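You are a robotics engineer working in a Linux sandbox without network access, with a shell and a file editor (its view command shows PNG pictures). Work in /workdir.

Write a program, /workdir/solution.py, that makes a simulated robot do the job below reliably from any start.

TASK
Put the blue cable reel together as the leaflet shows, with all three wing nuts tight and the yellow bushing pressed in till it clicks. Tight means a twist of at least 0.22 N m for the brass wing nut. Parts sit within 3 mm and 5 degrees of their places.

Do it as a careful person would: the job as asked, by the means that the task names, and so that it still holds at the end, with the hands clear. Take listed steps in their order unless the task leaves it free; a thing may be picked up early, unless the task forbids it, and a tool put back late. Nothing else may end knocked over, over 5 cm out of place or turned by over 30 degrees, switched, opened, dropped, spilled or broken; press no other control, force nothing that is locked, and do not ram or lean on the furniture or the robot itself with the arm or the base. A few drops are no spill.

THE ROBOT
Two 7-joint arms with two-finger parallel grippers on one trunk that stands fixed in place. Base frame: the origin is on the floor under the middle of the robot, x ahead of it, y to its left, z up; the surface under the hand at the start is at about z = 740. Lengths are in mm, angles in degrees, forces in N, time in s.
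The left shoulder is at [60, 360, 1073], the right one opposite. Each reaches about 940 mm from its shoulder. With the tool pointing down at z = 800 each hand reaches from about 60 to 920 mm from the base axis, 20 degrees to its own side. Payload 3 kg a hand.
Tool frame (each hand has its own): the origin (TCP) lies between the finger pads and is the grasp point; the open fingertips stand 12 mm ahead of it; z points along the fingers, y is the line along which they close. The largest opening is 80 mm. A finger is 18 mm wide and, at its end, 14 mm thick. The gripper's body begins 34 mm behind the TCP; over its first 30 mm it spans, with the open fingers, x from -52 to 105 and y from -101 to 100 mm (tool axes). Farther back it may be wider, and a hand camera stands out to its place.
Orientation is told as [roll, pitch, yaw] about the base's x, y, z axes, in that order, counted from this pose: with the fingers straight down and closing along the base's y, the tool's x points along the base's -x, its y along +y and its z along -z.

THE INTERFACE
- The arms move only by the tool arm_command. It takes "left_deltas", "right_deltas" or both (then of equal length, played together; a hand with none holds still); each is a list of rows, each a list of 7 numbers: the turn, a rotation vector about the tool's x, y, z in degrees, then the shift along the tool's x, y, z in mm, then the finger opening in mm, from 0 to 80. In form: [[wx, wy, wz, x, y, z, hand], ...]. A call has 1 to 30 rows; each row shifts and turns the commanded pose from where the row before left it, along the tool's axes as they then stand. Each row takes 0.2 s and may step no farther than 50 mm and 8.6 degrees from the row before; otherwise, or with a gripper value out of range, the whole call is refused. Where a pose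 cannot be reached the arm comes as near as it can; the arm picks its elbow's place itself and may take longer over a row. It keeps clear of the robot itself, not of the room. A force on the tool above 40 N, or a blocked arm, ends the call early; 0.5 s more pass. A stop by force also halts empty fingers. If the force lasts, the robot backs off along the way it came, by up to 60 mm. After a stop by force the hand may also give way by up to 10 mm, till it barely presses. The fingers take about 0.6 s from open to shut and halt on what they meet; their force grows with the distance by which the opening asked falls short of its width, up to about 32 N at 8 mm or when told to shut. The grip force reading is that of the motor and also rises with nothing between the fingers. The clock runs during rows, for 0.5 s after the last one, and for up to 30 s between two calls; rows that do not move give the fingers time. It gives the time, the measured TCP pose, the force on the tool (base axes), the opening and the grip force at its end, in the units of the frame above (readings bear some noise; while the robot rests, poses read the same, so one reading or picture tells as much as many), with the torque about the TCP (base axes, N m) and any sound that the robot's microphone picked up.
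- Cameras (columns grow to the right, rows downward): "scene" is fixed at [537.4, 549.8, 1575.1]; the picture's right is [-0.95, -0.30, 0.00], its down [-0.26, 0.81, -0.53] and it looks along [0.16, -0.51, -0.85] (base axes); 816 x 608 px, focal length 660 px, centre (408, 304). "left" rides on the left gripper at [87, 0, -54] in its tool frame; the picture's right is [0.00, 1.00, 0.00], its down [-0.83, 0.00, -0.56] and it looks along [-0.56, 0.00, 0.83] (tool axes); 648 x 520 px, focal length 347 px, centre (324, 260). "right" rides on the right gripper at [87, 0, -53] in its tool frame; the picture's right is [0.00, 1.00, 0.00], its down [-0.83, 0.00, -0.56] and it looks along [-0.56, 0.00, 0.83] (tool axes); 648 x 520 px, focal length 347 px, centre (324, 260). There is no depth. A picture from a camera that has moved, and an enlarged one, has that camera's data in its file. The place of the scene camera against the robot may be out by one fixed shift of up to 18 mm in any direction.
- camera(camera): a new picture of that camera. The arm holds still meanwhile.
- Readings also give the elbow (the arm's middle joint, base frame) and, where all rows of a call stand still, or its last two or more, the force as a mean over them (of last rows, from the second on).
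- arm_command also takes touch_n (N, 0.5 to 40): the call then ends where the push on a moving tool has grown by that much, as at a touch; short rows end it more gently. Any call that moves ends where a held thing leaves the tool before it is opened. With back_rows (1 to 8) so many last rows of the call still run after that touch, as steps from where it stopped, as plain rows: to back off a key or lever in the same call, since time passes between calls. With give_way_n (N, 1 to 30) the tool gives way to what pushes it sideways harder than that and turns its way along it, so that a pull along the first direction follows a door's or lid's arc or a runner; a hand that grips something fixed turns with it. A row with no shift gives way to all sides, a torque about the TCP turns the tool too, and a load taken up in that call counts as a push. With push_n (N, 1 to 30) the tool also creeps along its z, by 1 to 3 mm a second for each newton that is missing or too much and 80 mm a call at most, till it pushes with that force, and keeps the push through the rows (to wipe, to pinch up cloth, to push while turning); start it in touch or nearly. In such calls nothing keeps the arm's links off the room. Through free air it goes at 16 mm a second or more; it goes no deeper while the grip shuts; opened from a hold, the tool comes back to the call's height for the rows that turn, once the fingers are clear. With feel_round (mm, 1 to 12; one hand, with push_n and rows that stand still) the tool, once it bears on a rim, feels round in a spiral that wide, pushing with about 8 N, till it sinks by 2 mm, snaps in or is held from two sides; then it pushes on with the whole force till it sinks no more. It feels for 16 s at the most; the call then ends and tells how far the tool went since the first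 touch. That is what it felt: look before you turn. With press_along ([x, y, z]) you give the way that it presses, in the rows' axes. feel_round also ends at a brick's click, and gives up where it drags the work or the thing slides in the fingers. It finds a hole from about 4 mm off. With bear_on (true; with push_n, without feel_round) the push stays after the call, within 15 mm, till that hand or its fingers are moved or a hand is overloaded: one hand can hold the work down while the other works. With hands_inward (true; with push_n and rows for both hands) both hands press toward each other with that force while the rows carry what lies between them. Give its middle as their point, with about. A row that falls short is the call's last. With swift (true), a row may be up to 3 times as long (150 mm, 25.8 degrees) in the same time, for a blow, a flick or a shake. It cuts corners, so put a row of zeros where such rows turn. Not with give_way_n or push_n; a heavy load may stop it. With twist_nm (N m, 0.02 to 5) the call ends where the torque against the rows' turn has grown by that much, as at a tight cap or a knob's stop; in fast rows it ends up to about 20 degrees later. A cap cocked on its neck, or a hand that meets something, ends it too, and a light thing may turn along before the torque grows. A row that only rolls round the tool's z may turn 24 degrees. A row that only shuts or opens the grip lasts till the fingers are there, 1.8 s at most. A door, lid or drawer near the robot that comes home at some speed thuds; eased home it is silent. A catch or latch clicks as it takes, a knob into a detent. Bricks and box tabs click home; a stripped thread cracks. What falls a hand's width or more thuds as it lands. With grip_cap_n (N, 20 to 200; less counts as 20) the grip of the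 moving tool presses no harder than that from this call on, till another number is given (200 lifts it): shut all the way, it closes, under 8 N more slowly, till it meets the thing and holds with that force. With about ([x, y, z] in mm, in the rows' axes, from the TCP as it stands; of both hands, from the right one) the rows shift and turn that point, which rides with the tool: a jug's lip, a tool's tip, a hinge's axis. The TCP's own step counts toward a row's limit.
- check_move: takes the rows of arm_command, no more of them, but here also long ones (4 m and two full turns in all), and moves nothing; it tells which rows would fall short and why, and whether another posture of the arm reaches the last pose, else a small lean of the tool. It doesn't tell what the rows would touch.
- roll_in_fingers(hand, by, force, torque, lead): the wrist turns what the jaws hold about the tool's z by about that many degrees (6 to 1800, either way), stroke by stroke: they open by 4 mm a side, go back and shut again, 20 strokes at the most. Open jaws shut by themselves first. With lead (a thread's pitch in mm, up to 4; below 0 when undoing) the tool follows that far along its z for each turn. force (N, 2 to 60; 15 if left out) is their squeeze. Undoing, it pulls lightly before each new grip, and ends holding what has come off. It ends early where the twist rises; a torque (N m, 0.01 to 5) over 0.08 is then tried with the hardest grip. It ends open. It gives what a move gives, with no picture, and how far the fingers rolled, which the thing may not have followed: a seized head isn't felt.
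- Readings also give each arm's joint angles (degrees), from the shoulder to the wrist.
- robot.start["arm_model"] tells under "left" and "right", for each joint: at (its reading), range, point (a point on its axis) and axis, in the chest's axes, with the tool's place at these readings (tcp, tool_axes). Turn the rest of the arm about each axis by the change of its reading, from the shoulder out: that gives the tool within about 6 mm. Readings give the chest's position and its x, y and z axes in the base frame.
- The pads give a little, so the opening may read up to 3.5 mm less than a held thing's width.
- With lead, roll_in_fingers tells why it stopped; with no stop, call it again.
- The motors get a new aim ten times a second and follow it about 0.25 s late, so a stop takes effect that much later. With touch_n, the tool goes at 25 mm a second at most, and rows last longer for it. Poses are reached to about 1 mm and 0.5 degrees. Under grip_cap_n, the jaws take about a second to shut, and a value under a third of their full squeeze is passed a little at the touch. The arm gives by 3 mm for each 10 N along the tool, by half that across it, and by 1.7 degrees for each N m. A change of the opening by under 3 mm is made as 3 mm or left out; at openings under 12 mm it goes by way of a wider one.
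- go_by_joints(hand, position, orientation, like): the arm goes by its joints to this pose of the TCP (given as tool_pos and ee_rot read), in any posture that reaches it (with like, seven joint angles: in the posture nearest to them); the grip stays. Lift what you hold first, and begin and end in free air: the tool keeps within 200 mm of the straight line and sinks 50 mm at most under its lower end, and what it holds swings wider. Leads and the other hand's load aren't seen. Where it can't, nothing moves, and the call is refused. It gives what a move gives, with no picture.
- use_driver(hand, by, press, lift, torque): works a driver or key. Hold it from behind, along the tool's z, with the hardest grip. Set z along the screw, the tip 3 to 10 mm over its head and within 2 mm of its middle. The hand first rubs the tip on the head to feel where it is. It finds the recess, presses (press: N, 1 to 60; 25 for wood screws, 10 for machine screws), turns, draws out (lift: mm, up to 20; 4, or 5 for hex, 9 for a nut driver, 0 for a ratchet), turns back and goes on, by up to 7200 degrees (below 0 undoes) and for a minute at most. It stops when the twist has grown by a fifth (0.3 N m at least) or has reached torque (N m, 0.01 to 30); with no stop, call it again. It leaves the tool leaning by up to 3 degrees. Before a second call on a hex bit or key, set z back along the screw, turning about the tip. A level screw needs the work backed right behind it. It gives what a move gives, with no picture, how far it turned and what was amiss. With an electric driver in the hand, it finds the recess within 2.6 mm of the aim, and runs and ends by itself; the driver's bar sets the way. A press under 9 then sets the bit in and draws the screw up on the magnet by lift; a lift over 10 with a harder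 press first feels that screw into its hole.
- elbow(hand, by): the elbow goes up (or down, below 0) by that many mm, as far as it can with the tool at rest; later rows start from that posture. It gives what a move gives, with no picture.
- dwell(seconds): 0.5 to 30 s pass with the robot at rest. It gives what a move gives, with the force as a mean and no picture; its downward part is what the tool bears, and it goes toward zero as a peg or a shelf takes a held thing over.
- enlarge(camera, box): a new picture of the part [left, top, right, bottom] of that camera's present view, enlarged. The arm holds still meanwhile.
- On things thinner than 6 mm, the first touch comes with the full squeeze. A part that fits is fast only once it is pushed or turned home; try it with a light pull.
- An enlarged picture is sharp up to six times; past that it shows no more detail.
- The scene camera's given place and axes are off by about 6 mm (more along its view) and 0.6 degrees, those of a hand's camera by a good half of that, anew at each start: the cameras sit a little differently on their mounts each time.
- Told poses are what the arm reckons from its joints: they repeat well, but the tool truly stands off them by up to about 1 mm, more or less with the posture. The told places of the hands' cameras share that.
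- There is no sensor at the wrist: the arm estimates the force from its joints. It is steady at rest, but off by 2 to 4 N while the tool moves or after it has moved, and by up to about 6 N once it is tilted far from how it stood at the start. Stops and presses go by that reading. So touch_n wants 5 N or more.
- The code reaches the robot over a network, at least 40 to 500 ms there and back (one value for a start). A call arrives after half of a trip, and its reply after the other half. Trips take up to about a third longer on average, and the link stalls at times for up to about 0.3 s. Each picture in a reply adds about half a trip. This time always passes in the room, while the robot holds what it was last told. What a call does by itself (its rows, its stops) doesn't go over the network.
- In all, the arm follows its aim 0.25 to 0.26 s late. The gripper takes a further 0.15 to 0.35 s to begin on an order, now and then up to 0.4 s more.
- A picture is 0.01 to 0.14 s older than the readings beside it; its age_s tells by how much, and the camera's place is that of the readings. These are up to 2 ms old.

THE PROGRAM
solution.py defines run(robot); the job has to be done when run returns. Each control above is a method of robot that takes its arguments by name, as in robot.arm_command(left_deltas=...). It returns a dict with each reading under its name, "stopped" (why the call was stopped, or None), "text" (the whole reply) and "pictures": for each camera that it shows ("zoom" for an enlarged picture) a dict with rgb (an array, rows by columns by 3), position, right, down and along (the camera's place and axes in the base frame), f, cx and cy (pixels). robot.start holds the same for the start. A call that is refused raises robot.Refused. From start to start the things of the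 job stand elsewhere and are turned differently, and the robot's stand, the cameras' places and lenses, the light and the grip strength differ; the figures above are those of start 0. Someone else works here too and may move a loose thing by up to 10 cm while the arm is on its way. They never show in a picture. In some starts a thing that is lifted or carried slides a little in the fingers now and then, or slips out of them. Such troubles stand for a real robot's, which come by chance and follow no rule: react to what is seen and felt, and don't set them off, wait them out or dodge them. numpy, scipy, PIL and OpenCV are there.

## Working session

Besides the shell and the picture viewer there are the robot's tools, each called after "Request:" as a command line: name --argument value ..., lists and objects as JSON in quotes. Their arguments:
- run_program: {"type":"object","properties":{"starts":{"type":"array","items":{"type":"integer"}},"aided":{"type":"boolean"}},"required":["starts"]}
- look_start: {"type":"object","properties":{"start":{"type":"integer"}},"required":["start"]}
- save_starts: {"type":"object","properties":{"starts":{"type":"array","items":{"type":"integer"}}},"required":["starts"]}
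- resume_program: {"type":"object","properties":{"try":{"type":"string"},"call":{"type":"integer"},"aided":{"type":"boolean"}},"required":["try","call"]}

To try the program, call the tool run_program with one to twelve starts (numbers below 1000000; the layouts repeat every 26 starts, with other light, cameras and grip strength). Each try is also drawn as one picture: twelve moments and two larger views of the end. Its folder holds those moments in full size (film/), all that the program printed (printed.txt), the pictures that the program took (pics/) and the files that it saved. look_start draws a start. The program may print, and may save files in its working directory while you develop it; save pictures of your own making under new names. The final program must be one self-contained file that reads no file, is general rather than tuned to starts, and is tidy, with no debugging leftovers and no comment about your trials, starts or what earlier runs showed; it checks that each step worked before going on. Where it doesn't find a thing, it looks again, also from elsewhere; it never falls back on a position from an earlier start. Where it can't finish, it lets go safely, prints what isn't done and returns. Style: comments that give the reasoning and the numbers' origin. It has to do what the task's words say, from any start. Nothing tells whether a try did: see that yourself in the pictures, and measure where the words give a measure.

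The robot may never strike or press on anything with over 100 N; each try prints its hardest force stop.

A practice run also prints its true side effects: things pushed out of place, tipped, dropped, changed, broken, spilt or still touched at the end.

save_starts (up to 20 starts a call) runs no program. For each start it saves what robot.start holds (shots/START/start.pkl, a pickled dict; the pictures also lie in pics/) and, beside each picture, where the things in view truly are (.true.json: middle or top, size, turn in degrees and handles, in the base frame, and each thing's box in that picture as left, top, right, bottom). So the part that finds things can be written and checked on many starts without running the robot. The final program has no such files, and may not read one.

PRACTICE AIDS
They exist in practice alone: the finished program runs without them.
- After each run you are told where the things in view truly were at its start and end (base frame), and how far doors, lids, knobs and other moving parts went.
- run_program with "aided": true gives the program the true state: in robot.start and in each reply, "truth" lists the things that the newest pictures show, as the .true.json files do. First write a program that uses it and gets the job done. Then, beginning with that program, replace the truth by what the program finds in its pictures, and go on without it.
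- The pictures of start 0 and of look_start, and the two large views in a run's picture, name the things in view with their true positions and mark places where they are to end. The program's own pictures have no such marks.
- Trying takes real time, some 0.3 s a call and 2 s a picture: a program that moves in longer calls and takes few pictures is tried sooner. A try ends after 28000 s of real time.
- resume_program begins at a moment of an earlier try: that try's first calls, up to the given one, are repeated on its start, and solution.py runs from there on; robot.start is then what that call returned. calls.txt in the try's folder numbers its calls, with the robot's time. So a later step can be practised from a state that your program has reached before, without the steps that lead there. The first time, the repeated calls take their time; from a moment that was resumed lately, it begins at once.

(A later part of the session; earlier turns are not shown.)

View /workdir/pics/m.png

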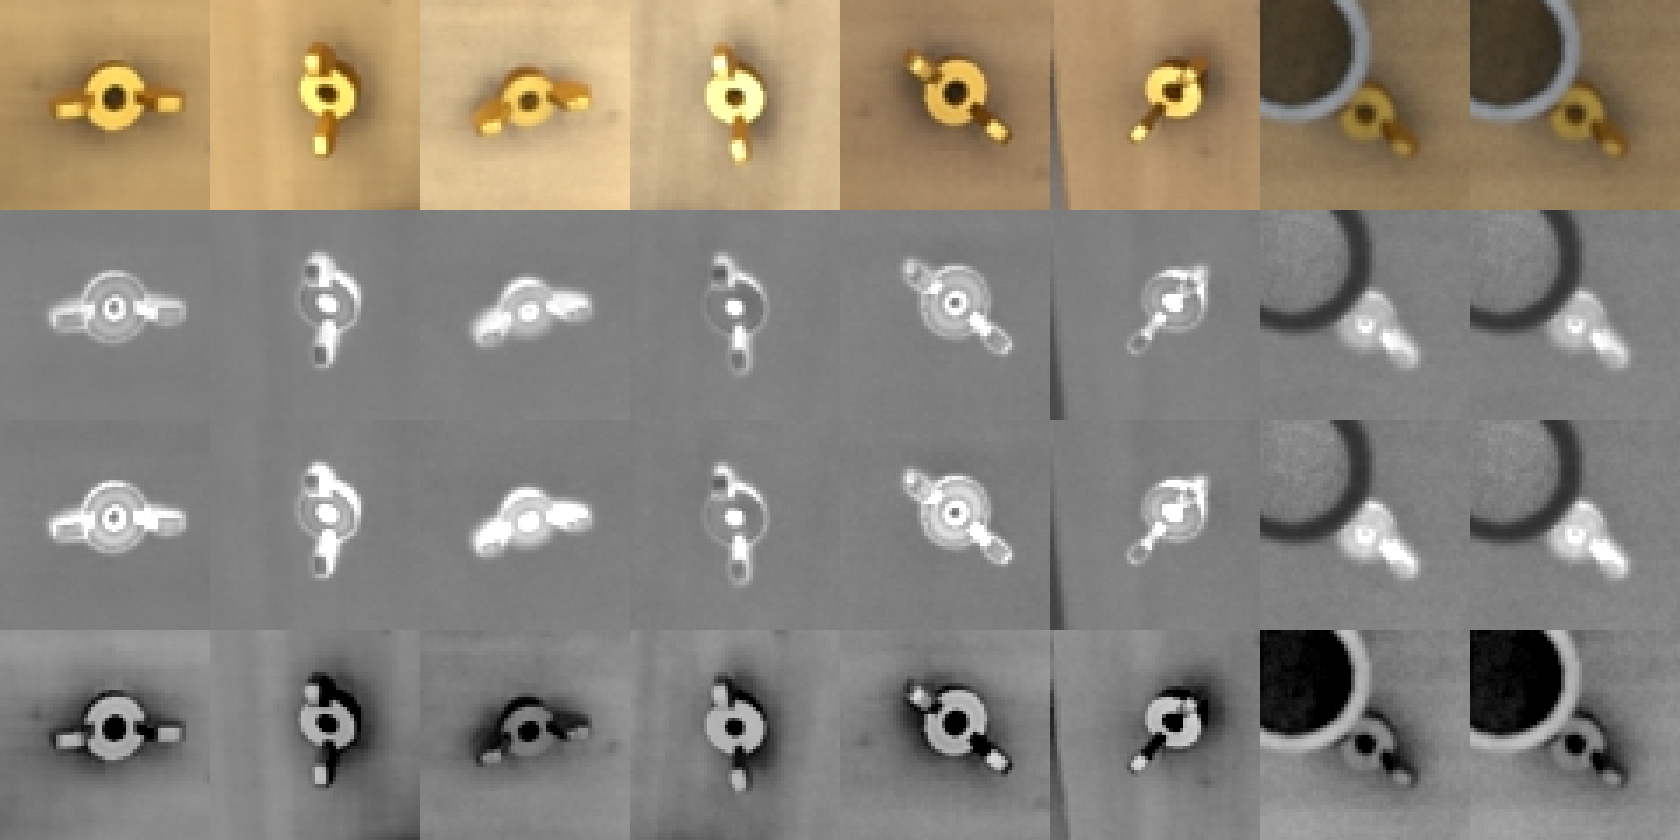

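```bash
cd /workdir && ls && wc -l src/*.py && cat mk.sh && cat src/a_geometry.py src/b_parts.py
```

```text
__pycache__
dev
lay.py
mk.sh
old
pics
runs
shots
solution.py
src
start0
  102 src/a_geometry.py
  289 src/b_parts.py
  359 src/c_vision.py
  212 src/d_arm.py
  802 src/e_job.py
 1764 total
#!/bin/bash
cd /workdir; if [ "$1" = final ]; then cat src/[a-e]*.py > solution.py; else cat src/[a-e]*.py dev/wrap.py $2 > solution.py; fi; python3 -m py_compile solution.py && wc -l solution.py
"""Puts the blue cable reel together in the leaflet's order: axle tube, three staves, the other
three staves, upper flange, three wing nuts, bushing.

Parts are found with the hand cameras, by fitting models of their edges to the pictures. Each one
is looked at just before it is gripped and again in the fingers, is set down by touch, and is
checked in its place. Lengths are in mm, angles in degrees, forces in N and torques in N m. Poses
are 4 x 4 matrices in the base frame.
"""
import collections
import contextlib
import functools
import itertools
import re

import cv2
import numpy as np
from numpy.linalg import inv, norm
from scipy.ndimage import binary_erosion, gaussian_filter1d, maximum_filter
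from scipy.spatial.transform import Rotation

TABLE = 740.0                               # height of the work surface, as the task gives it
DOWN = np.diag([-1.0, 1.0, -1.0, 1.0])      # the tool at orientation [0, 0, 0]
FINGERTIP = 13.3                            # ahead of the TCP, measured by touching the table


class Stuck(Exception):
    """A step could not be done, retries included."""


class Astray(Exception):
    """A thing is not where it was taken to be, on the table or in the fingers."""

    def __init__(self, thing):
        super().__init__(f"the {thing.part.name} goes astray")
        self.thing = thing


# ---------------------------------------------------------------- poses

def nudge(x=0.0, y=0.0, z=0.0, rx=0.0, ry=0.0, rz=0.0):
    """The pose made of a shift and a rotation vector."""
    pose = np.eye(4)
    pose[:3, :3] = cv2.Rodrigues(np.radians([rx, ry, rz], dtype=float))[0]
    pose[:3, 3] = x, y, z
    return pose


def upright(place, z, yaw=0.0):
    return nudge(place[0], place[1], z, rz=yaw)


def at_height(pose, z):
    return nudge(z=z - pose[2, 3]) @ pose


def apply(pose, points):
    return points @ pose[:3, :3].T + pose[:3, 3]


def unit(angle):
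    """Level unit vectors at these headings."""
    angle = np.radians(angle)
    return np.stack([np.cos(angle), np.sin(angle), 0 * angle], -1)


def heading(vector):
    return np.degrees(np.arctan2(vector[1], vector[0]))


def wrap(angle, period=360.0):
    return (angle + period / 2) % period - period / 2


def turn_of(pose):
    return Rotation.from_matrix(pose[:3, :3]).as_rotvec(degrees=True)


def tilt(pose):
    """Angle between a pose's z and the vertical, whichever way it points."""
    return np.degrees(np.arccos(min(abs(pose[2, 2]), 1.0)))


def apart(a, b):
    """Level distance between two poses."""
    return norm(a[:2, 3] - b[:2, 3])


def distinct(poses, distance):
    """The poses, less those that lie within the distance of an earlier one."""
    kept = []
    for pose in poses:
        if all(apart(pose, other) > distance for other in kept):
            kept.append(pose)
    return kept


def grid(span, step, axes=np.eye(3)[:2]):
    """Shifts on a square grid along two axes."""
    ticks = np.arange(-(span // step), span // step + 1) * step
    return np.array(list(itertools.product(ticks, ticks))) @ axes


# ---------------------------------------------------------------- the parts' shapes
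# Sizes were measured in close pictures of the parts. Each part's frame has its origin in the
# middle of its foot and z up. An edge is an array with one row for each sample: point, tangent,
# outward direction, and the mix of red, green, blue and warmth that is higher inside than outside.

BLUE = np.array([-1.0, 0.0, 1.0, 0.0])
YELLOW = np.array([0.0, 0.0, 0.0, 1.0])     # brass and the bushing are warmer than wood, also in shade
PALE = np.array([0.0, 0.0, 1.0, 0.0])       # bare steel has more blue than wood or the flanges
LIGHT = np.array([0.5, 0.5, 0.5, 0.0])
ANY = np.zeros(4)                           # for edges whose contrast depends on the background
UP = np.array([0.0, 0.0, 1.0])


def edge(points, tangents, outward, tint):
    columns = np.broadcast_arrays(np.reshape(points, (-1, 3)), tangents, outward)
    return np.hstack([*columns, np.tile(tint, (len(columns[0]), 1))])


def arc(radius, z, angles, tint, centre=0.0):
    return edge(centre + radius * unit(angles) + z * UP, unit(angles + 90), unit(angles), tint)


def line(start, end, count, outward, tint):
    start, end = np.asarray(start, float), np.asarray(end, float)
    points = start + np.outer((np.arange(count) + 0.5) / count, end - start)
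    return edge(points, (end - start) / norm(end - start), outward, tint)


def around(count):
    return np.arange(count) * 360.0 / count


def facing(eye, radius, count, centre=0.0):
    """Headings round an upright cylinder: those that face the eye, and the others."""
    angles = around(count)
    near = unit(angles) @ (eye - centre) > radius
    return angles[near], angles[~near]


def flanks(eye, radius, low, high, count, tint, centre=0.0):
    """The two outlines of an upright cylinder as the eye sees it."""
    offset = (eye - centre)[:2]
    spread = np.degrees(np.arccos(radius / max(norm(offset), radius)))
    sides = unit(heading(offset) + np.array([-spread, spread]))
    return np.vstack([line(centre + radius * side + low * UP, centre + radius * side + high * UP,
                           count, side, tint) for side in sides])


def in_ring(points, inner, outer, low, high, centre=(0.0, 0.0)):
    radius = np.hypot(points[..., 0] - centre[0], points[..., 1] - centre[1])
    return (radius >= inner) & (radius < outer) & (points[..., 2] > low) & (points[..., 2] < high)


class Rod:
    """A tie rod of the lower flange. Its last 15 mm are bright thread with a tapered tip."""
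    name, radius, height, symmetry = "tie rod", 3.0, 122.0, 0

    @staticmethod
    def edges(eye, centre=np.zeros(3)):
        towards = heading(eye - centre)
        return np.vstack([flanks(eye, 3, 112, 119, 6, PALE, centre),
                          arc(2, 122, towards + np.linspace(130, 230, 6), PALE, centre)])

    @staticmethod
    def solid(points):
        return in_ring(points, 0, 3, 0, 120)


class LowerFlange:
    """Its x points at one of the three rods; the six staves' slots lie 30 degrees off the rods."""
    name, radius, height, symmetry = "lower flange", 120.0, 122.0, 120
    crown = np.vstack([arc(120, 10, around(180), BLUE), arc(75.7, 10, around(60), -PALE)])
    rods = 54 * unit(around(3))

    @classmethod
    def edges(cls, eye):
        # The groove is dark. Its outer wall's chamfer is lit only where it faces the eye.
        angles = around(60) + 3
        steepness = (unit(angles) @ eye - 76) / eye[2]
        return np.vstack([
            arc(120, 8.2, facing(eye, 120, 72)[1], BLUE),
            arc(75.7, 14, angles[steepness < -0.25], -PALE),
            arc(77.3, 16.7, angles[steepness > 0], -PALE),
            arc(65.7, 16.7, heading(eye) + np.linspace(75, 285, 30), PALE),
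            arc(7.6, 30, around(12), -BLUE),                                # the spigot's dark end
            *[Rod.edges(eye, rod) for rod in cls.rods],
            *[arc(3, 107.3, heading(eye - rod) + np.linspace(-30, 30, 3), PALE, rod) for rod in cls.rods]])

    @classmethod
    def solid(cls, points):
        rods = np.any([Rod.solid(points - rod) for rod in cls.rods], 0)
        walls = in_ring(points, 61, 65, 0, 16) | in_ring(points, 78, 82, 0, 16)
        return rods | walls | in_ring(points, 0, 120, 0, 8) | in_ring(points, 0, 12, 0, 28)


class UpperFlange:
    """Its x points at one of the three holes."""
    name, radius, height, symmetry = "upper flange", 120.0, 31.0, 120
    crown = arc(120, 15, around(180), BLUE)

    @staticmethod
    def edges(eye):
        return np.vstack([
            arc(120, 16.5, facing(eye, 120, 90)[1], BLUE),
            arc(17, 31, around(30), -PALE),                                 # the collar's bore
            arc(22.6, 31, heading(eye) + np.linspace(-55, 55, 12), PALE),
            *[arc(4, 15, around(12), -PALE, rod) for rod in LowerFlange.rods]])

    @staticmethod
    def solid(points):
        return in_ring(points, 17, 120, 8, 15) | in_ring(points, 17, 22.6, 0, 31) | in_ring(points, 64, 80, 0, 9)


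class ClosedReel(UpperFlange):
    """The upper flange in its place, where the rods' bright tips fill its holes."""

    @staticmethod
    def edges(eye):
        return np.vstack([UpperFlange.edges(eye)[:-36],
                          *[Rod.edges(eye, rod - 96 * UP) for rod in LowerFlange.rods]])


class Tube:
    name, radius, height, symmetry = "axle tube", 16.0, 91.0, 0
    crown = np.vstack([arc(16, 91, around(30), PALE), arc(13, 91, around(30), -PALE)])

    @classmethod
    def edges(cls, eye):
        return np.vstack([cls.crown, flanks(eye, 16, 10, 85, 12, ANY),
                          arc(16, 0, heading(eye) + np.linspace(-60, 60, 12), ANY)])

    @staticmethod
    def solid(points):
        return in_ring(points, 13, 16, 0, 91)


class Stave:
    """A sector of the barrel. Its origin is in the middle of the wall and its x points outward."""
    name, radius, height, symmetry = "stave", 36.0, 95.0, 360
    axis = np.array([-71.5, 0.0, 0.0])
    inner, outer, half = 68.0, 75.0, 28.25
    crown = np.vstack([arc(outer, 95, np.linspace(-27, 27, 20), LIGHT, axis),
                       arc(inner, 95, np.linspace(-27, 27, 20), -LIGHT, axis)])

    @classmethod
    def edges(cls, eye):
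        angles = np.linspace(-26, 26, 18)
        found = [arc(radius, z, angles[::step], ANY, cls.axis)
                 for radius in (cls.inner, cls.outer) for z, step in ((95, 1), (0, 2))]
        for sign in (-1, 1):
            along = unit(sign * (cls.half + 90))
            a, b = (cls.axis + radius * unit(sign * cls.half) for radius in (cls.inner, cls.outer))
            found += [line(a + z * UP, b + z * UP, 5, along, ANY) for z in (0, 95)]
            found += [line(corner + 5 * UP, corner + 95 * UP, 12, along, ANY) for corner in (a, b)]
        back = flanks(eye, cls.outer, 5, 95, 12, ANY, cls.axis)
        return np.vstack([*found, back[back[:, 6] > np.cos(np.radians(cls.half))]])

    @classmethod
    def solid(cls, points):
        points = points - cls.axis
        return (in_ring(points, cls.inner, cls.outer, 0, 95)
                & (abs(points[..., 1]) < points[..., 0] * np.tan(np.radians(cls.half))))


class Nut:
    """Its x runs along the wings."""
    name, radius, height, symmetry = "wing nut", 17.0, 19.0, 180
    on_side = 119.0     # its tilt when it rests on the hub's rim and the wings' tips
    crown = np.vstack([arc(7.5, 8, around(20), YELLOW), arc(3.35, 8, around(12), -LIGHT)])
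    wing = np.array([(7.5, 2.0), (11.8, 2.5), (16.9, 10.7), (17.1, 15.5), (16.1, 18.6), (10.0, 18.4),
                     (5.7, 8.0)])           # outline of a wing: distance from the axis, height

    @classmethod
    def edges(cls, eye):
        near, far = facing(eye, 7.5, 24)
        found = [arc(3.35, 8.1, around(14), -LIGHT), arc(7.5, 0, near, YELLOW), arc(7.5, 8.1, far, YELLOW),
                 flanks(eye, 7.5, 1, 7, 3, YELLOW)]
        for end, side in itertools.product((-1, 1), repeat=2):
            corners = np.array([(end * x, side * 1.7, z) for x, z in cls.wing[1:]])
            for a, b in zip(corners, corners[1:]):
                outward = end * np.cross([0, 1, 0], b - a) / norm(b - a)
                # An edge is part of the outline where just one of its two faces is seen.
                rim_seen, face_seen = outward @ (eye - a) > 0, side * (eye - a)[1] > 0
                if rim_seen != face_seen:
                    found.append(line(a, b, int(norm(b - a) / 2) + 1,
                                      [0, side, 0] if rim_seen else outward, YELLOW))
        return np.vstack(found)

    @staticmethod
    def solid(points):
        x, y, z = np.moveaxis(abs(points), -1, 0)
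        wings = (y < 1.7) & (x < 17) & (x > 2.5 + 0.41 * z) & (z > 1.6 * x - 16.4) & (z < 18.5)
        return wings & (points[..., 2] > 2) | in_ring(points, 3.35, 7.5, 0, 8.1)


class Bushing:
    name, radius, height, symmetry = "bushing", 21.0, 22.0, 0
    crown = np.vstack([arc(20.5, 21, around(40), YELLOW), arc(9, 21, around(20), -LIGHT)])

    @staticmethod
    def edges(eye):
        return np.vstack([arc(9, 22, around(24), -LIGHT), arc(20, 22, facing(eye, 20, 40)[1], YELLOW),
                          arc(15.6, 0, heading(eye) + np.linspace(-45, 45, 10), YELLOW),
                          flanks(eye, 21, 13, 20, 4, YELLOW)])

    @staticmethod
    def solid(points):
        return in_ring(points, 9, 15.6, 0, 22) | in_ring(points, 9, 21, 11.7, 21)


class Comb:
    """The stand that the staves come in; only ever an obstacle. Its x is the staves' x."""
    name, radius, height = "comb", 138.0, 24.0
    steps = (63, 0), (-63, 0), (0, 104), (0, -104)      # from a stave to its neighbours

    @staticmethod
    def solid(points):
        x, y, z = points[..., 0], abs(points[..., 1]), points[..., 2]
        # Each stave stands between a short post and a long bar.
        posts = (abs(wrap(x + 8.5, 63)) < 4) & (abs(y - 52) < 8) | (abs(wrap(x - 10.5, 63)) < 4) & (abs(y - 52) < 25)
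        return (abs(x) < 96) & (y < 101) & (z > 0) & (z < np.where(posts, 24, 8))


def end_for_end(part):
    """The turn after which a stave or the tube is the same as before."""
    return nudge(z=part.height, rx=180)


@functools.lru_cache(None)
def cloud(part):
    """Points that fill a part, close enough together to catch a rod; shuffled, so that any slice is a fair sample."""
    across, up = np.arange(-part.radius, part.radius + 1, 3.0), np.arange(part.height - 0.3, 0, -2.0)
    points = np.stack(np.meshgrid(across, across, up), -1).reshape(-1, 3)
    return np.random.default_rng(0).permutation(points[part.solid(points)])


@functools.lru_cache(None)
def skin(part):
    """Points just under a part's surface, and their spacing."""
    step = max(part.radius, part.height) / 90
    across, up = np.arange(-part.radius - step, part.radius + 2 * step, step), np.arange(-step / 2, part.height + step, step)
    points = np.stack(np.meshgrid(across, across, up), -1)
    inside = part.solid(points)
    return points[inside & ~binary_erosion(inside)], step


def outline(part, eye, count=60):
    """The edge round a part as the eye sees it, from whichever side."""
    points, step = skin(part)
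    towards = eye - UP * part.height / 2
    axes = Rotation.align_vectors(towards, UP)[0].as_matrix()
    seen = (points - eye) @ axes
    cells = np.round(seen[:, :2] / seen[:, 2:] * -norm(towards) / (1.5 * step)).astype(int)
    cells -= cells.min(0) - 2
    owner = np.full(cells.max(0)[::-1] + 3, -1)
    owner[cells[:, 1], cells[:, 0]] = np.arange(len(points))
    border = max(cv2.findContours(np.uint8(owner >= 0), cv2.RETR_EXTERNAL, cv2.CHAIN_APPROX_NONE)[0], key=len)[:, 0]
    picks = np.arange(count) * len(border) // count
    tangents = (np.roll(border, 4, 0) - np.roll(border, -4, 0))[picks] @ axes[:, :2].T
    tangents /= norm(tangents, axis=1, keepdims=True) + 1e-9
    outward = np.cross(tangents, axes[:, 2])
    return edge(points[owner[border[picks, 1], border[picks, 0]]] + step * outward, tangents, outward,
                YELLOW if part in (Nut, Bushing) else ANY)


def under_hand(opening, depth=35):
    """Points of the tool's frame on the fingers and in the body, up to that far behind the TCP."""
    layers = -np.arange(34, depth, 22)
    body = [*itertools.product(np.linspace(-32, 32, 7), np.linspace(-101, 101, 18), layers),
            *itertools.product(np.linspace(-52, 105, 14), np.linspace(-30, 30, 6), layers)]
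    finger = (0, FINGERTIP), (7, FINGERTIP), (14, FINGERTIP), (22, -10), (30, -18), (38, -26)
    return np.array([*body, *[(x, side * (opening / 2 + y), z) for x in (-9, 0, 9) for side in (-1, 1) for y, z in finger]])


def in_hand(points, opening, margin=0.0):
    """Which points of the tool's frame lie in the fingers, their slanting links or the body.

    Within the bounds that the task gives, the body is seen to be a cross: a slab along y and the
    camera's bracket along x. The wrist behind it is taken to fill the bounds.
    """
    x, z = points[..., 0], points[..., 2]
    y = abs(points[..., 1]) - opening / 2
    fingers = ((abs(x) < 9 + margin) & (z < FINGERTIP + min(margin, 1)) & (y > -margin)
               & (y < 14 + margin + np.maximum(-z - 2, 0)) & (y > -z - 18 - margin))
    body = ((x > -52 - margin) & (x < 105 + margin) & (abs(points[..., 1]) < 101 + margin)
            & ((abs(x) < 32 + margin) | (abs(points[..., 1]) < 30 + margin) | (z < -100)))
    return np.where(z < -34 + margin, body, fingers)
```

```bash
cd /workdir && cat src/c_vision.py
```

```text
# ---------------------------------------------------------------- seeing

class View:
    """One picture of a hand camera, with the hand's state when it was taken."""

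    def __init__(self, picture, arm):
        self.arm, self.tool, self.opening = arm, arm.pose, arm.width
        # The camera's told place strays from the tool's by up to 1.5 mm, so it is reckoned from the tool's.
        self.told = nudge(*apply(arm.pose, arm.lens))
        axes = np.transpose([picture["right"], picture["down"], picture["along"]])
        self.told[:3, :3] = Rotation.from_matrix(axes).as_matrix()
        self.focal = picture["f"]
        self.centre = np.array([picture["cx"], picture["cy"]]) - 0.5
        rgb = np.asarray(picture["rgb"], np.float32)
        # Warmth is red against blue whatever the brightness, on about the scale of the other three.
        self.rgb = np.dstack([rgb, 150 * (rgb[..., 0] - rgb[..., 2]) / (rgb[..., 0] + rgb[..., 2] + 16)])
        self.slopes = {}

    @property
    def pose(self):
        return self.told @ self.arm.mount

    def pixels(self, points):
        """Where points of the camera's frame appear."""
        return points[..., :2] / np.maximum(points[..., 2:], 1.0) * self.focal + self.centre

    def on_plane(self, pixels, z):
        rays = np.append((pixels - self.centre) / self.focal, np.ones((len(pixels), 1)), 1) @ self.pose[:3, :3].T
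        return self.pose[:3, 3] + rays * (z - self.pose[2, 3]) / np.minimum(rays[:, 2:], -1e-3)

    def project(self, to_camera, edges):
        """Pixels of edge samples, and the edges' outward normals in the picture."""
        at, ahead, outside = (self.pixels(apply(to_camera, edges[:, :3] + 0.1 * step))
                              for step in (0, edges[:, 3:6], edges[:, 6:9]))
        normals = (ahead - at) @ [[0, 1], [-1, 0]]
        normals *= np.where(np.sum(normals * (outside - at), 1, keepdims=True) < 0, -1, 1)
        return at, normals / (norm(normals, axis=1, keepdims=True) + 1e-9)

    def inside(self, pixels, border):
        return np.all((pixels > border) & (pixels < np.array(self.rgb.shape[1::-1]) - 1 - border), -1)

    def visible_edges(self, part, pose, others=()):
        """The part's edge samples that neither it, the fingers nor the other parts hide."""
        eye = apply(inv(pose), self.pose[:3, 3])
        # Only the stave's own model holds from all sides.
        edges = part.edges(eye) if pose[2, 2] > 0.9 or part is Stave else outline(part, eye)
        edges = edges[self.inside(self.pixels(apply(inv(self.pose) @ pose, edges[:, :3])), 4)]
        if not len(edges):
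            return edges
        sight = eye - edges[:, :3]
        length = norm(sight, axis=1)[:, None]
        # Lines of sight are sampled up to 45 mm short of the lens, where the hand's own body begins.
        steps = np.minimum(np.r_[1.5:12:1.5, 12:length.max():4], length - 45) / length
        rays = edges[:, None, :3] + sight[:, None] * steps[..., None]
        hidden = part.solid(rays)
        in_tool = apply(inv(self.tool) @ pose, rays)
        hidden |= in_hand(in_tool, self.opening, 1.0) & (in_tool[..., 2] > -33)
        for other, other_pose in others:
            hidden |= other.solid(apply(inv(other_pose) @ pose, rays))
        return edges[~hidden.any(1)]

    def sample(self, image, pixels):
        pixels = pixels.astype(np.float32)
        return cv2.remap(image, pixels[..., 0], pixels[..., 1], cv2.INTER_LINEAR, borderMode=cv2.BORDER_REPLICATE)

    def slope(self, blur):
        """Colour gradients along columns and rows, per pixel."""
        if blur not in self.slopes:
            smooth = cv2.GaussianBlur(self.rgb, (0, 0), blur)
            self.slopes[blur] = np.gradient(smooth, axis=(1, 0))
        return self.slopes[blur]

    def match(self, to_camera, edges, reach):
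        """For each sample the best edge within reach (pixels): its place, normal and strength."""
        at, normals = self.project(to_camera, edges)
        steps = np.arange(-reach - 2.5, reach + 2.6, 0.5)
        across = at[:, None] + normals[:, None] * steps[:, None]
        along = (normals @ [[0, 1], [-1, 0]])[:, None]
        profile = np.mean([self.sample(self.rgb, across + k * along) for k in (-2, -1, 0, 1, 2)], 0)
        strength = contrast(2 * gaussian_filter1d(profile, 1.6, axis=1, order=1), edges[:, None, 9:])[:, 4:-4]
        before, middle, after = strength[:, :-2], strength[:, 1:-1], strength[:, 2:]
        peaks = np.where((middle >= before) & (middle > after), np.maximum(middle, 0), 0)
        best = np.arange(len(at)), np.argmax(np.sqrt(peaks) / (1 + (steps[5:-5] / reach) ** 2), 1)
        a, b, c = before[best], middle[best], after[best]
        offset = steps[5:-5][best[1]] + np.clip(0.25 * (a - c) / np.minimum(a - 2 * b + c, -1e-6), -0.5, 0.5)
        return at + normals * offset[:, None], normals, peaks[best]


FAINT = 1.5     # grey levels per pixel: about the steepest slope that grain and wood figure make


def contrast(slopes, tints):
    """How well outward colour slopes suit the edges' tints."""
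    return np.where(tints.any(-1), -np.sum(slopes * tints, -1), norm(slopes[..., :3], axis=-1))


def search(part, view, seeds, shifts, others=()):
    """Of all seed poses moved by all shifts, the one whose edges lie best on the picture's."""
    camera = inv(view.pose)
    best, best_score = seeds[0], -np.inf
    # The blur is matched to the grid's pitch, so that no edge falls between two tries.
    pitch = norm(shifts[1] - shifts[0]) * view.focal / norm((camera @ seeds[0])[:3, 3] + camera[:3, :3] @ UP * part.height / 2)
    blur = float(np.clip(round(pitch) / 2, 1, 5))
    by_column, by_row = view.slope(blur)
    for seed in seeds:
        edges = view.visible_edges(part, seed, others)
        if len(edges) < 8:
            continue
        normals = view.project(camera @ seed, edges)[1]
        pixels = view.pixels(apply(camera @ seed, edges[:, :3]) + (shifts @ camera[:3, :3].T)[:, None])
        slopes = view.sample(by_column, pixels) * normals[:, :1] + view.sample(by_row, pixels) * normals[:, 1:]
        along = (view.sample(by_column, pixels) * normals[:, 1:] - view.sample(by_row, pixels) * normals[:, :1])[..., :3]
        strength = contrast(slopes, edges[:, 9:]) - np.where(edges[:, 9:].any(1), 0, norm(along, axis=-1))
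        scores = np.mean(strength / (abs(strength) + norm(along, axis=-1) + 4 * FAINT / blur), 1)
        if scores.max() > best_score:
            best, best_score = nudge(*shifts[scores.argmax()]) @ seed, scores.max()
    return best


def solve(views, edge_sets, to_camera, sigma):
    """Robust least squares: the parameters that lay the edges on the pictures.

    to_camera(parameters, i) is the part's pose in the camera of view i, and sigma tells how far
    each parameter may be from zero. Also returns the share of samples that met an edge.
    """
    sigma = np.maximum(sigma, 1e-3)
    values = np.zeros(len(sigma))
    used = [i for i, edges in enumerate(edge_sets) if len(edges)]
    if sum(map(len, edge_sets)) < 8:
        return values, 0.0
    for reach in (14, 10, 8, 6, 4, 3, 2, 2) if views[0].arm.doubt > 1 else (6, 4, 3, 2, 2):
        matches = {i: views[i].match(to_camera(values, i), edge_sets[i], reach) for i in used}
        strength = np.concatenate([matches[i][2] for i in used])

        def misses(trial):
            return np.concatenate([np.sum((views[i].pixels(apply(to_camera(trial, i), edge_sets[i][:, :3]))
                                           - matches[i][0]) * matches[i][1], 1) for i in used])

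        start = misses(values)
        jacobian = np.transpose([(misses(values + 0.01 * axis) - start) / 0.01 for axis in np.eye(len(sigma))])
        step = np.zeros(len(sigma))
        for _ in range(8):
            weights = strength / (strength + 2 * FAINT) / (1 + ((start + jacobian @ step) * 3 / reach) ** 2) ** 2
            step = -np.linalg.solve(jacobian.T @ (jacobian * weights[:, None]) + np.diag(sigma ** -2.0),
                                    jacobian.T @ (weights * start) + values / sigma ** 2)
        values = values + step
    return values, np.mean((abs(misses(values)) < 1.2) & (strength > 2 * FAINT))


def fit(part, view, pose, sigma, others=(), frame=None):
    """Refines a pose. sigma: its freedom along and about the axes of frame (the part's own if none)."""
    frame = pose if frame is None else frame
    camera, local = inv(view.pose) @ frame, inv(frame) @ pose
    values, share = solve([view], [view.visible_edges(part, pose, others)],
                          lambda trial, _: camera @ nudge(*trial) @ local, sigma)
    return frame @ nudge(*values) @ local, share


def calibrate(views, pose):
    """Finds the error of the camera's mount from views of the lower flange from several sides.

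    The task gives that error as about 3 mm and 0.3 degrees, and the arm's own as up to 1 mm.
    """
    arm = views[0].arm
    sigma = [5, 5, 10] + [4.5, 4.5, 4.5, 0.4, 0.4, 0.4] + [0.2, 0.2, 0.2] * len(views)
    cameras = [inv(view.told) for view in views]

    def to_camera(values, i):
        return (inv(arm.mount @ nudge(*values[3:9])) @ cameras[i] @ nudge(*values[9 + 3 * i:12 + 3 * i])
                @ pose @ nudge(*values[:2], rz=values[2]))

    edge_sets = [view.visible_edges(LowerFlange, pose) for view in views]
    values, share = solve(views, edge_sets, to_camera, sigma)
    arm.mount, arm.doubt = arm.mount @ nudge(*values[3:9]), 0.3
    return pose @ nudge(*values[:2], rz=values[2]), share


REGION = np.array([(450, -560), (980, 560)])    # the part of the table that the hands can reach


def scan(part, view, floor, count):
    """The likeliest places of an upright part: its crown is slid over a plan view at its height."""
    z = floor + part.crown[0, 2]
    xs, ys = np.meshgrid(*(np.arange(*ends, dtype=float) for ends in REGION.T), indexing="ij")
    plane = np.stack([xs, ys, np.full_like(xs, z)], -1)
    pixels = view.pixels(apply(inv(view.pose), plane))
    plan = cv2.GaussianBlur(view.sample(view.rgb, pixels), (0, 0), 1.2)
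    tints = np.unique(part.crown[:, 9:], axis=0)
    fields = [np.array(np.gradient(plan @ tint), np.float32) for tint in tints]
    fields = [-field / (norm(field, axis=0) + 4 * FAINT) * view.inside(pixels, 3) for field in fields]
    half = int(part.radius) + 2
    best, best_yaw = np.full(xs.shape, -np.inf), np.zeros(xs.shape)
    for yaw in around(45) if part is Stave else [0]:
        scores = []
        for field, tint in zip(fields, tints):
            samples = part.crown[(part.crown[:, 9:] == tint).all(1)]
            cells = np.round(apply(nudge(rz=yaw), samples[:, :3])[:, :2]).astype(int) + half
            kernel = np.zeros((2 * half + 1, 2 * half + 1, 3), np.float32)
            np.add.at(kernel, tuple(cells.T), apply(nudge(rz=yaw), samples[:, 6:9]) / len(samples))
            scores.append(sum(cv2.filter2D(field[k], -1, kernel[..., k], borderType=cv2.BORDER_CONSTANT) for k in (0, 1)))
        # Each of the crown's edges has to be there: one strong edge alone is easily found elsewhere.
        score = np.min(scores, 0)
        best_yaw[score > best] = yaw
        best = np.maximum(best, score)
    peaks = np.argwhere((best == maximum_filter(best, half)) & (best > 0.08))
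    peaks = sorted(map(tuple, peaks), key=lambda cell: -best[cell])[:count]
    return [upright(plane[cell], floor, best_yaw[cell]) for cell in peaks]


def yellow_spots(view, part, floor=TABLE):
    """Places on a floor where the picture has a yellow patch of about the part's size."""
    warmth = cv2.GaussianBlur(view.rgb[..., 3], (0, 0), 1)
    table = view.pixels(apply(inv(view.pose), grid(200, 8) + (750, view.pose[1, 3], TABLE)))
    # Measured against the table's warmth, the staves' shade is up to 25 higher and brass 30 to 80.
    table = view.sample(warmth, table[None, view.inside(table, 0)])
    _, _, stats, middles = cv2.connectedComponentsWithStats(np.uint8(warmth > np.median(table[table > 10]) + 28))
    places = view.on_plane(middles, floor + part.height / 2)
    sizes = np.sqrt(stats[:, cv2.CC_STAT_AREA]) * norm(places - view.pose[:3, 3], axis=1) / view.focal
    return [upright(place, floor) for place, size in zip(places, sizes / part.radius)
            if 0.6 < size < 2.4 and np.all((place[:2] > REGION[0]) & (place[:2] < REGION[1]))]


def locate(part, view, guess, span, spread=180, others=()):
    """Finds a standing part within span of a guess and spread of its yaw: its pose and fit."""
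    spread, step, doubt = min(spread, part.symmetry / 2), 8 if part is Nut else 3, view.arm.doubt
    seeds = [guess @ nudge(rz=yaw) for yaw in np.arange(-(spread // step), spread // step + 1) * step]
    sigma = 5, 5, doubt, doubt / 10, doubt / 10, 10 if part.symmetry else 0
    pose, share = max((fit(part, view, start, sigma, others) for start in
                       (guess, search(part, view, seeds, grid(span, max(span / 12, 0.8)), others))),
                      key=lambda result: result[1])
    return upright(pose[:3, 3], guess[2, 3], heading(pose[:3, 0])), share


# ---------------------------------------------------------------- finding a part that has fallen

@functools.lru_cache(None)
def outlines(part):
    """The part's outline from all round, for eyes 12 degrees apart in elevation and heading."""
    return np.array([[outline(part, UP * part.height / 2 + 300 * (np.cos(rise) * direction + np.sin(rise) * UP), 36)[:, :6]
                      for direction in unit(around(30))] for rise in np.radians(np.arange(-84, 85, 12))], np.float32)


def grain(view, part, known, blur):
    """Which way the picture's edges run, as the cosine and sine of twice their normal's angle.

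    Unlike gradients, these can be blurred without the two sides of a thin line cancelling. Other
    parts of the same kind are blanked out.
    """
    by_column, by_row = (slope[..., 3:] if part in (Nut, Bushing) else slope[..., :3] for slope in view.slope(1.0))
    field = np.dstack([np.sum(by_column ** 2 - by_row ** 2, -1), np.sum(2 * by_column * by_row, -1)])
    field /= np.sum(by_column ** 2 + by_row ** 2, -1, keepdims=True) + (3 * FAINT) ** 2
    for pose in known:
        pixels = view.pixels(apply(inv(view.pose) @ pose, outline(part, apply(inv(pose), view.pose[:3, 3]))[:, :3]))
        cv2.polylines(field, [np.int32(np.clip(pixels, -1e4, 1e4))], True, (0, 0), 7)
    return cv2.GaussianBlur(field, (0, 0), blur) * np.hypot(1, blur / 1.5)


def rate(part, poses, views, fields):
    """For each of many poses, how well the part's outline lies on the edges of the pictures."""
    total = 0
    for view, field in zip(views, fields):
        to_camera = np.float32(inv(view.pose) @ poses)
        eye = -np.einsum("nij,ni->nj", to_camera[:, :3, :3], to_camera[:, :3, 3]) - UP * part.height / 2
        rise = np.degrees(np.arcsin(eye[:, 2] / norm(eye, axis=1)))
        edges = outlines(part)[np.clip(rise / 12 + 7.5, 0, 14).astype(int), np.round(heading(eye.T) / 12).astype(int)]
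        turned = edges.reshape(len(poses), -1, 3) @ to_camera[:, :3, :3].transpose(0, 2, 1)
        points, tangents = turned[:, ::2] + to_camera[:, None, :3, 3], turned[:, 1::2]
        pixels = view.pixels(points)
        u, v = (tangents[..., k] * points[..., 2] - tangents[..., 2] * points[..., k] for k in (0, 1))
        found = view.sample(field, pixels) * view.inside(pixels, 1)[..., None]
        total += np.minimum((found[..., 0] * (v * v - u * u) - found[..., 1] * 2 * u * v) / (u * u + v * v + 1e-6), 0.8).mean(1)
    return total


def hunt(part, views, places, spread, known):
    """The likeliest poses of a part that rests, in any attitude, within spread of one of the places.

    Many poses are drawn at random; the better ones are shaken and kept where that improves them,
    on ever sharper pictures.
    """
    random, middle, count = np.random.default_rng(len(views)), nudge(z=part.height / 2), 30000
    hull = cloud(part)[:300] - middle[:3, 3]

    def turns(vectors):
        poses = np.tile(np.eye(4), (len(vectors), 1, 1))
        poses[:, :3, :3] = Rotation.from_rotvec(vectors, degrees=True).as_matrix()
        return poses

    def draw():
        # Most stand or lie nearly flat, on their front or back; the others are turned anyhow.
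        poses = turns(random.uniform(0, 360, (count, 1)) * UP) @ turns(
            random.choice([0, 90, 90, -90, -90, 180], (count, 1)) * (0, 1, 0) + random.normal(size=(count, 3)) * random.choice([5, 12, 50], (count, 1)))
        poses[:, :3, 3] = places[random.integers(len(places), size=count)] + random.uniform(-spread, spread, (count, 3)) * (1, 1, 0)
        poses[:, 2, 3] -= (poses[:, 2, :3] @ hull.T).min(1)
        return poses @ inv(middle)

    fields = [grain(view, part, known, 6) for view in views]
    batches = [draw() for _ in range(1 + int(len(places) * spread ** 2 / 2500))]
    poses, scores = np.vstack(batches), np.concatenate([rate(part, batch, views, fields) for batch in batches])
    for blur, keep in ((6, 6000), (5, 2500), (3.5, 1200), (2.5, 500), (1.5, 250)):
        poses = poses[np.argsort(-scores)[:keep]]
        fields = [grain(view, part, known, blur) for view in views]
        scores = rate(part, poses, views, fields)
        for _ in range(40 - 5 * int(blur)):
            size = blur * random.uniform(0.1, 1, (keep, 1))
            shakes = turns(random.normal(size=(keep, 3)) * size * 110 / (part.radius + part.height))
            shakes[:, :3, 3] = random.normal(size=(keep, 3)) * size * 0.7
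            trials = poses @ middle @ shakes @ inv(middle)
            trial_scores = rate(part, trials, views, fields)
            poses[trial_scores > scores] = trials[trial_scores > scores]
            scores = np.maximum(scores, trial_scores)
    best = []
    for pose in poses[np.argsort(-scores)]:
        if len(best) < 5 and not any(alike(part, pose, other) for other in best):
            best.append(pose)
    return best


def alike(part, a, b):
    """Whether two poses of a part fill about the same room."""
    step = nudge(z=-part.height / 2) @ inv(a) @ b @ nudge(z=part.height / 2)
    along = abs(step[2, 2]) if part in (Stave, Tube) else step[2, 2]
    across = {Stave: step[0, 0], Nut: abs(step[0, 0])}.get(part, 1)
    return norm(step[:3, 3]) < 8 and min(along, across) > 0.93


def settled(part, pose):
    """The plainest way to tell a fitted pose: top end up, and quite upright if nearly so."""
    if part in (Stave, Tube) and pose[2, 2] < 0:
        pose = pose @ end_for_end(part)
    if not part.symmetry:
        pose = pose @ nudge(rz=heading(pose[2, :2]))        # y level
    pose = nudge(z=max(TABLE - apply(pose, skin(part)[0])[:, 2].min(), 0)) @ pose
    floors = TABLE + np.array([0, 8, 111])                  # table; comb or lower flange; closed reel
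    floor = floors[np.argmin(abs(floors - pose[2, 3]))]
    # A small part's tilt is seen less well, and it cannot rest a little askew on a plain floor.
    if pose[2, 2] > np.cos(np.radians(12 if part.height < 25 else 1.5)) and abs(floor - pose[2, 3]) < 3:
        return upright(apply(pose, UP * part.height / 2), floor, heading(pose[:3, 0]))
    if part is Nut and pose[2, 2] < -0.2 and abs(pose[2, 0]) < 0.2:
        lying = nudge(rz=heading(pose[:3, 0])) @ nudge(rx=np.copysign(Nut.on_side, pose[2, 1]))
        low = apply(pose, skin(part)[0])[:, 2].min()
        floor = floors[np.argmin(abs(floors - low))]
        if abs(floor - low) < 3 and lying[:3, 2] @ pose[:3, 2] > 0.97:
            middle = apply(pose, UP * part.height / 2) - apply(lying, UP * part.height / 2)
            return nudge(*middle[:2], floor - apply(lying, skin(part)[0])[:, 2].min()) @ lying
    return pose


def fit_all(part, views, pose, others):
    """Refines a pose in all six ways from several pictures. Returns it and the share of edges met."""
    middle = nudge(z=part.height / 2)
    for _ in range(2):
        cameras = [inv(view.pose) @ pose @ middle for view in views]
        values, share = solve(views, [view.visible_edges(part, pose, others) for view in views],
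                              lambda trial, i: cameras[i] @ nudge(*trial) @ inv(middle), [3, 3, 3, 5, 5, 5 if part.symmetry else 0])
        pose = pose @ middle @ nudge(*values) @ inv(middle)
    return pose, share
```

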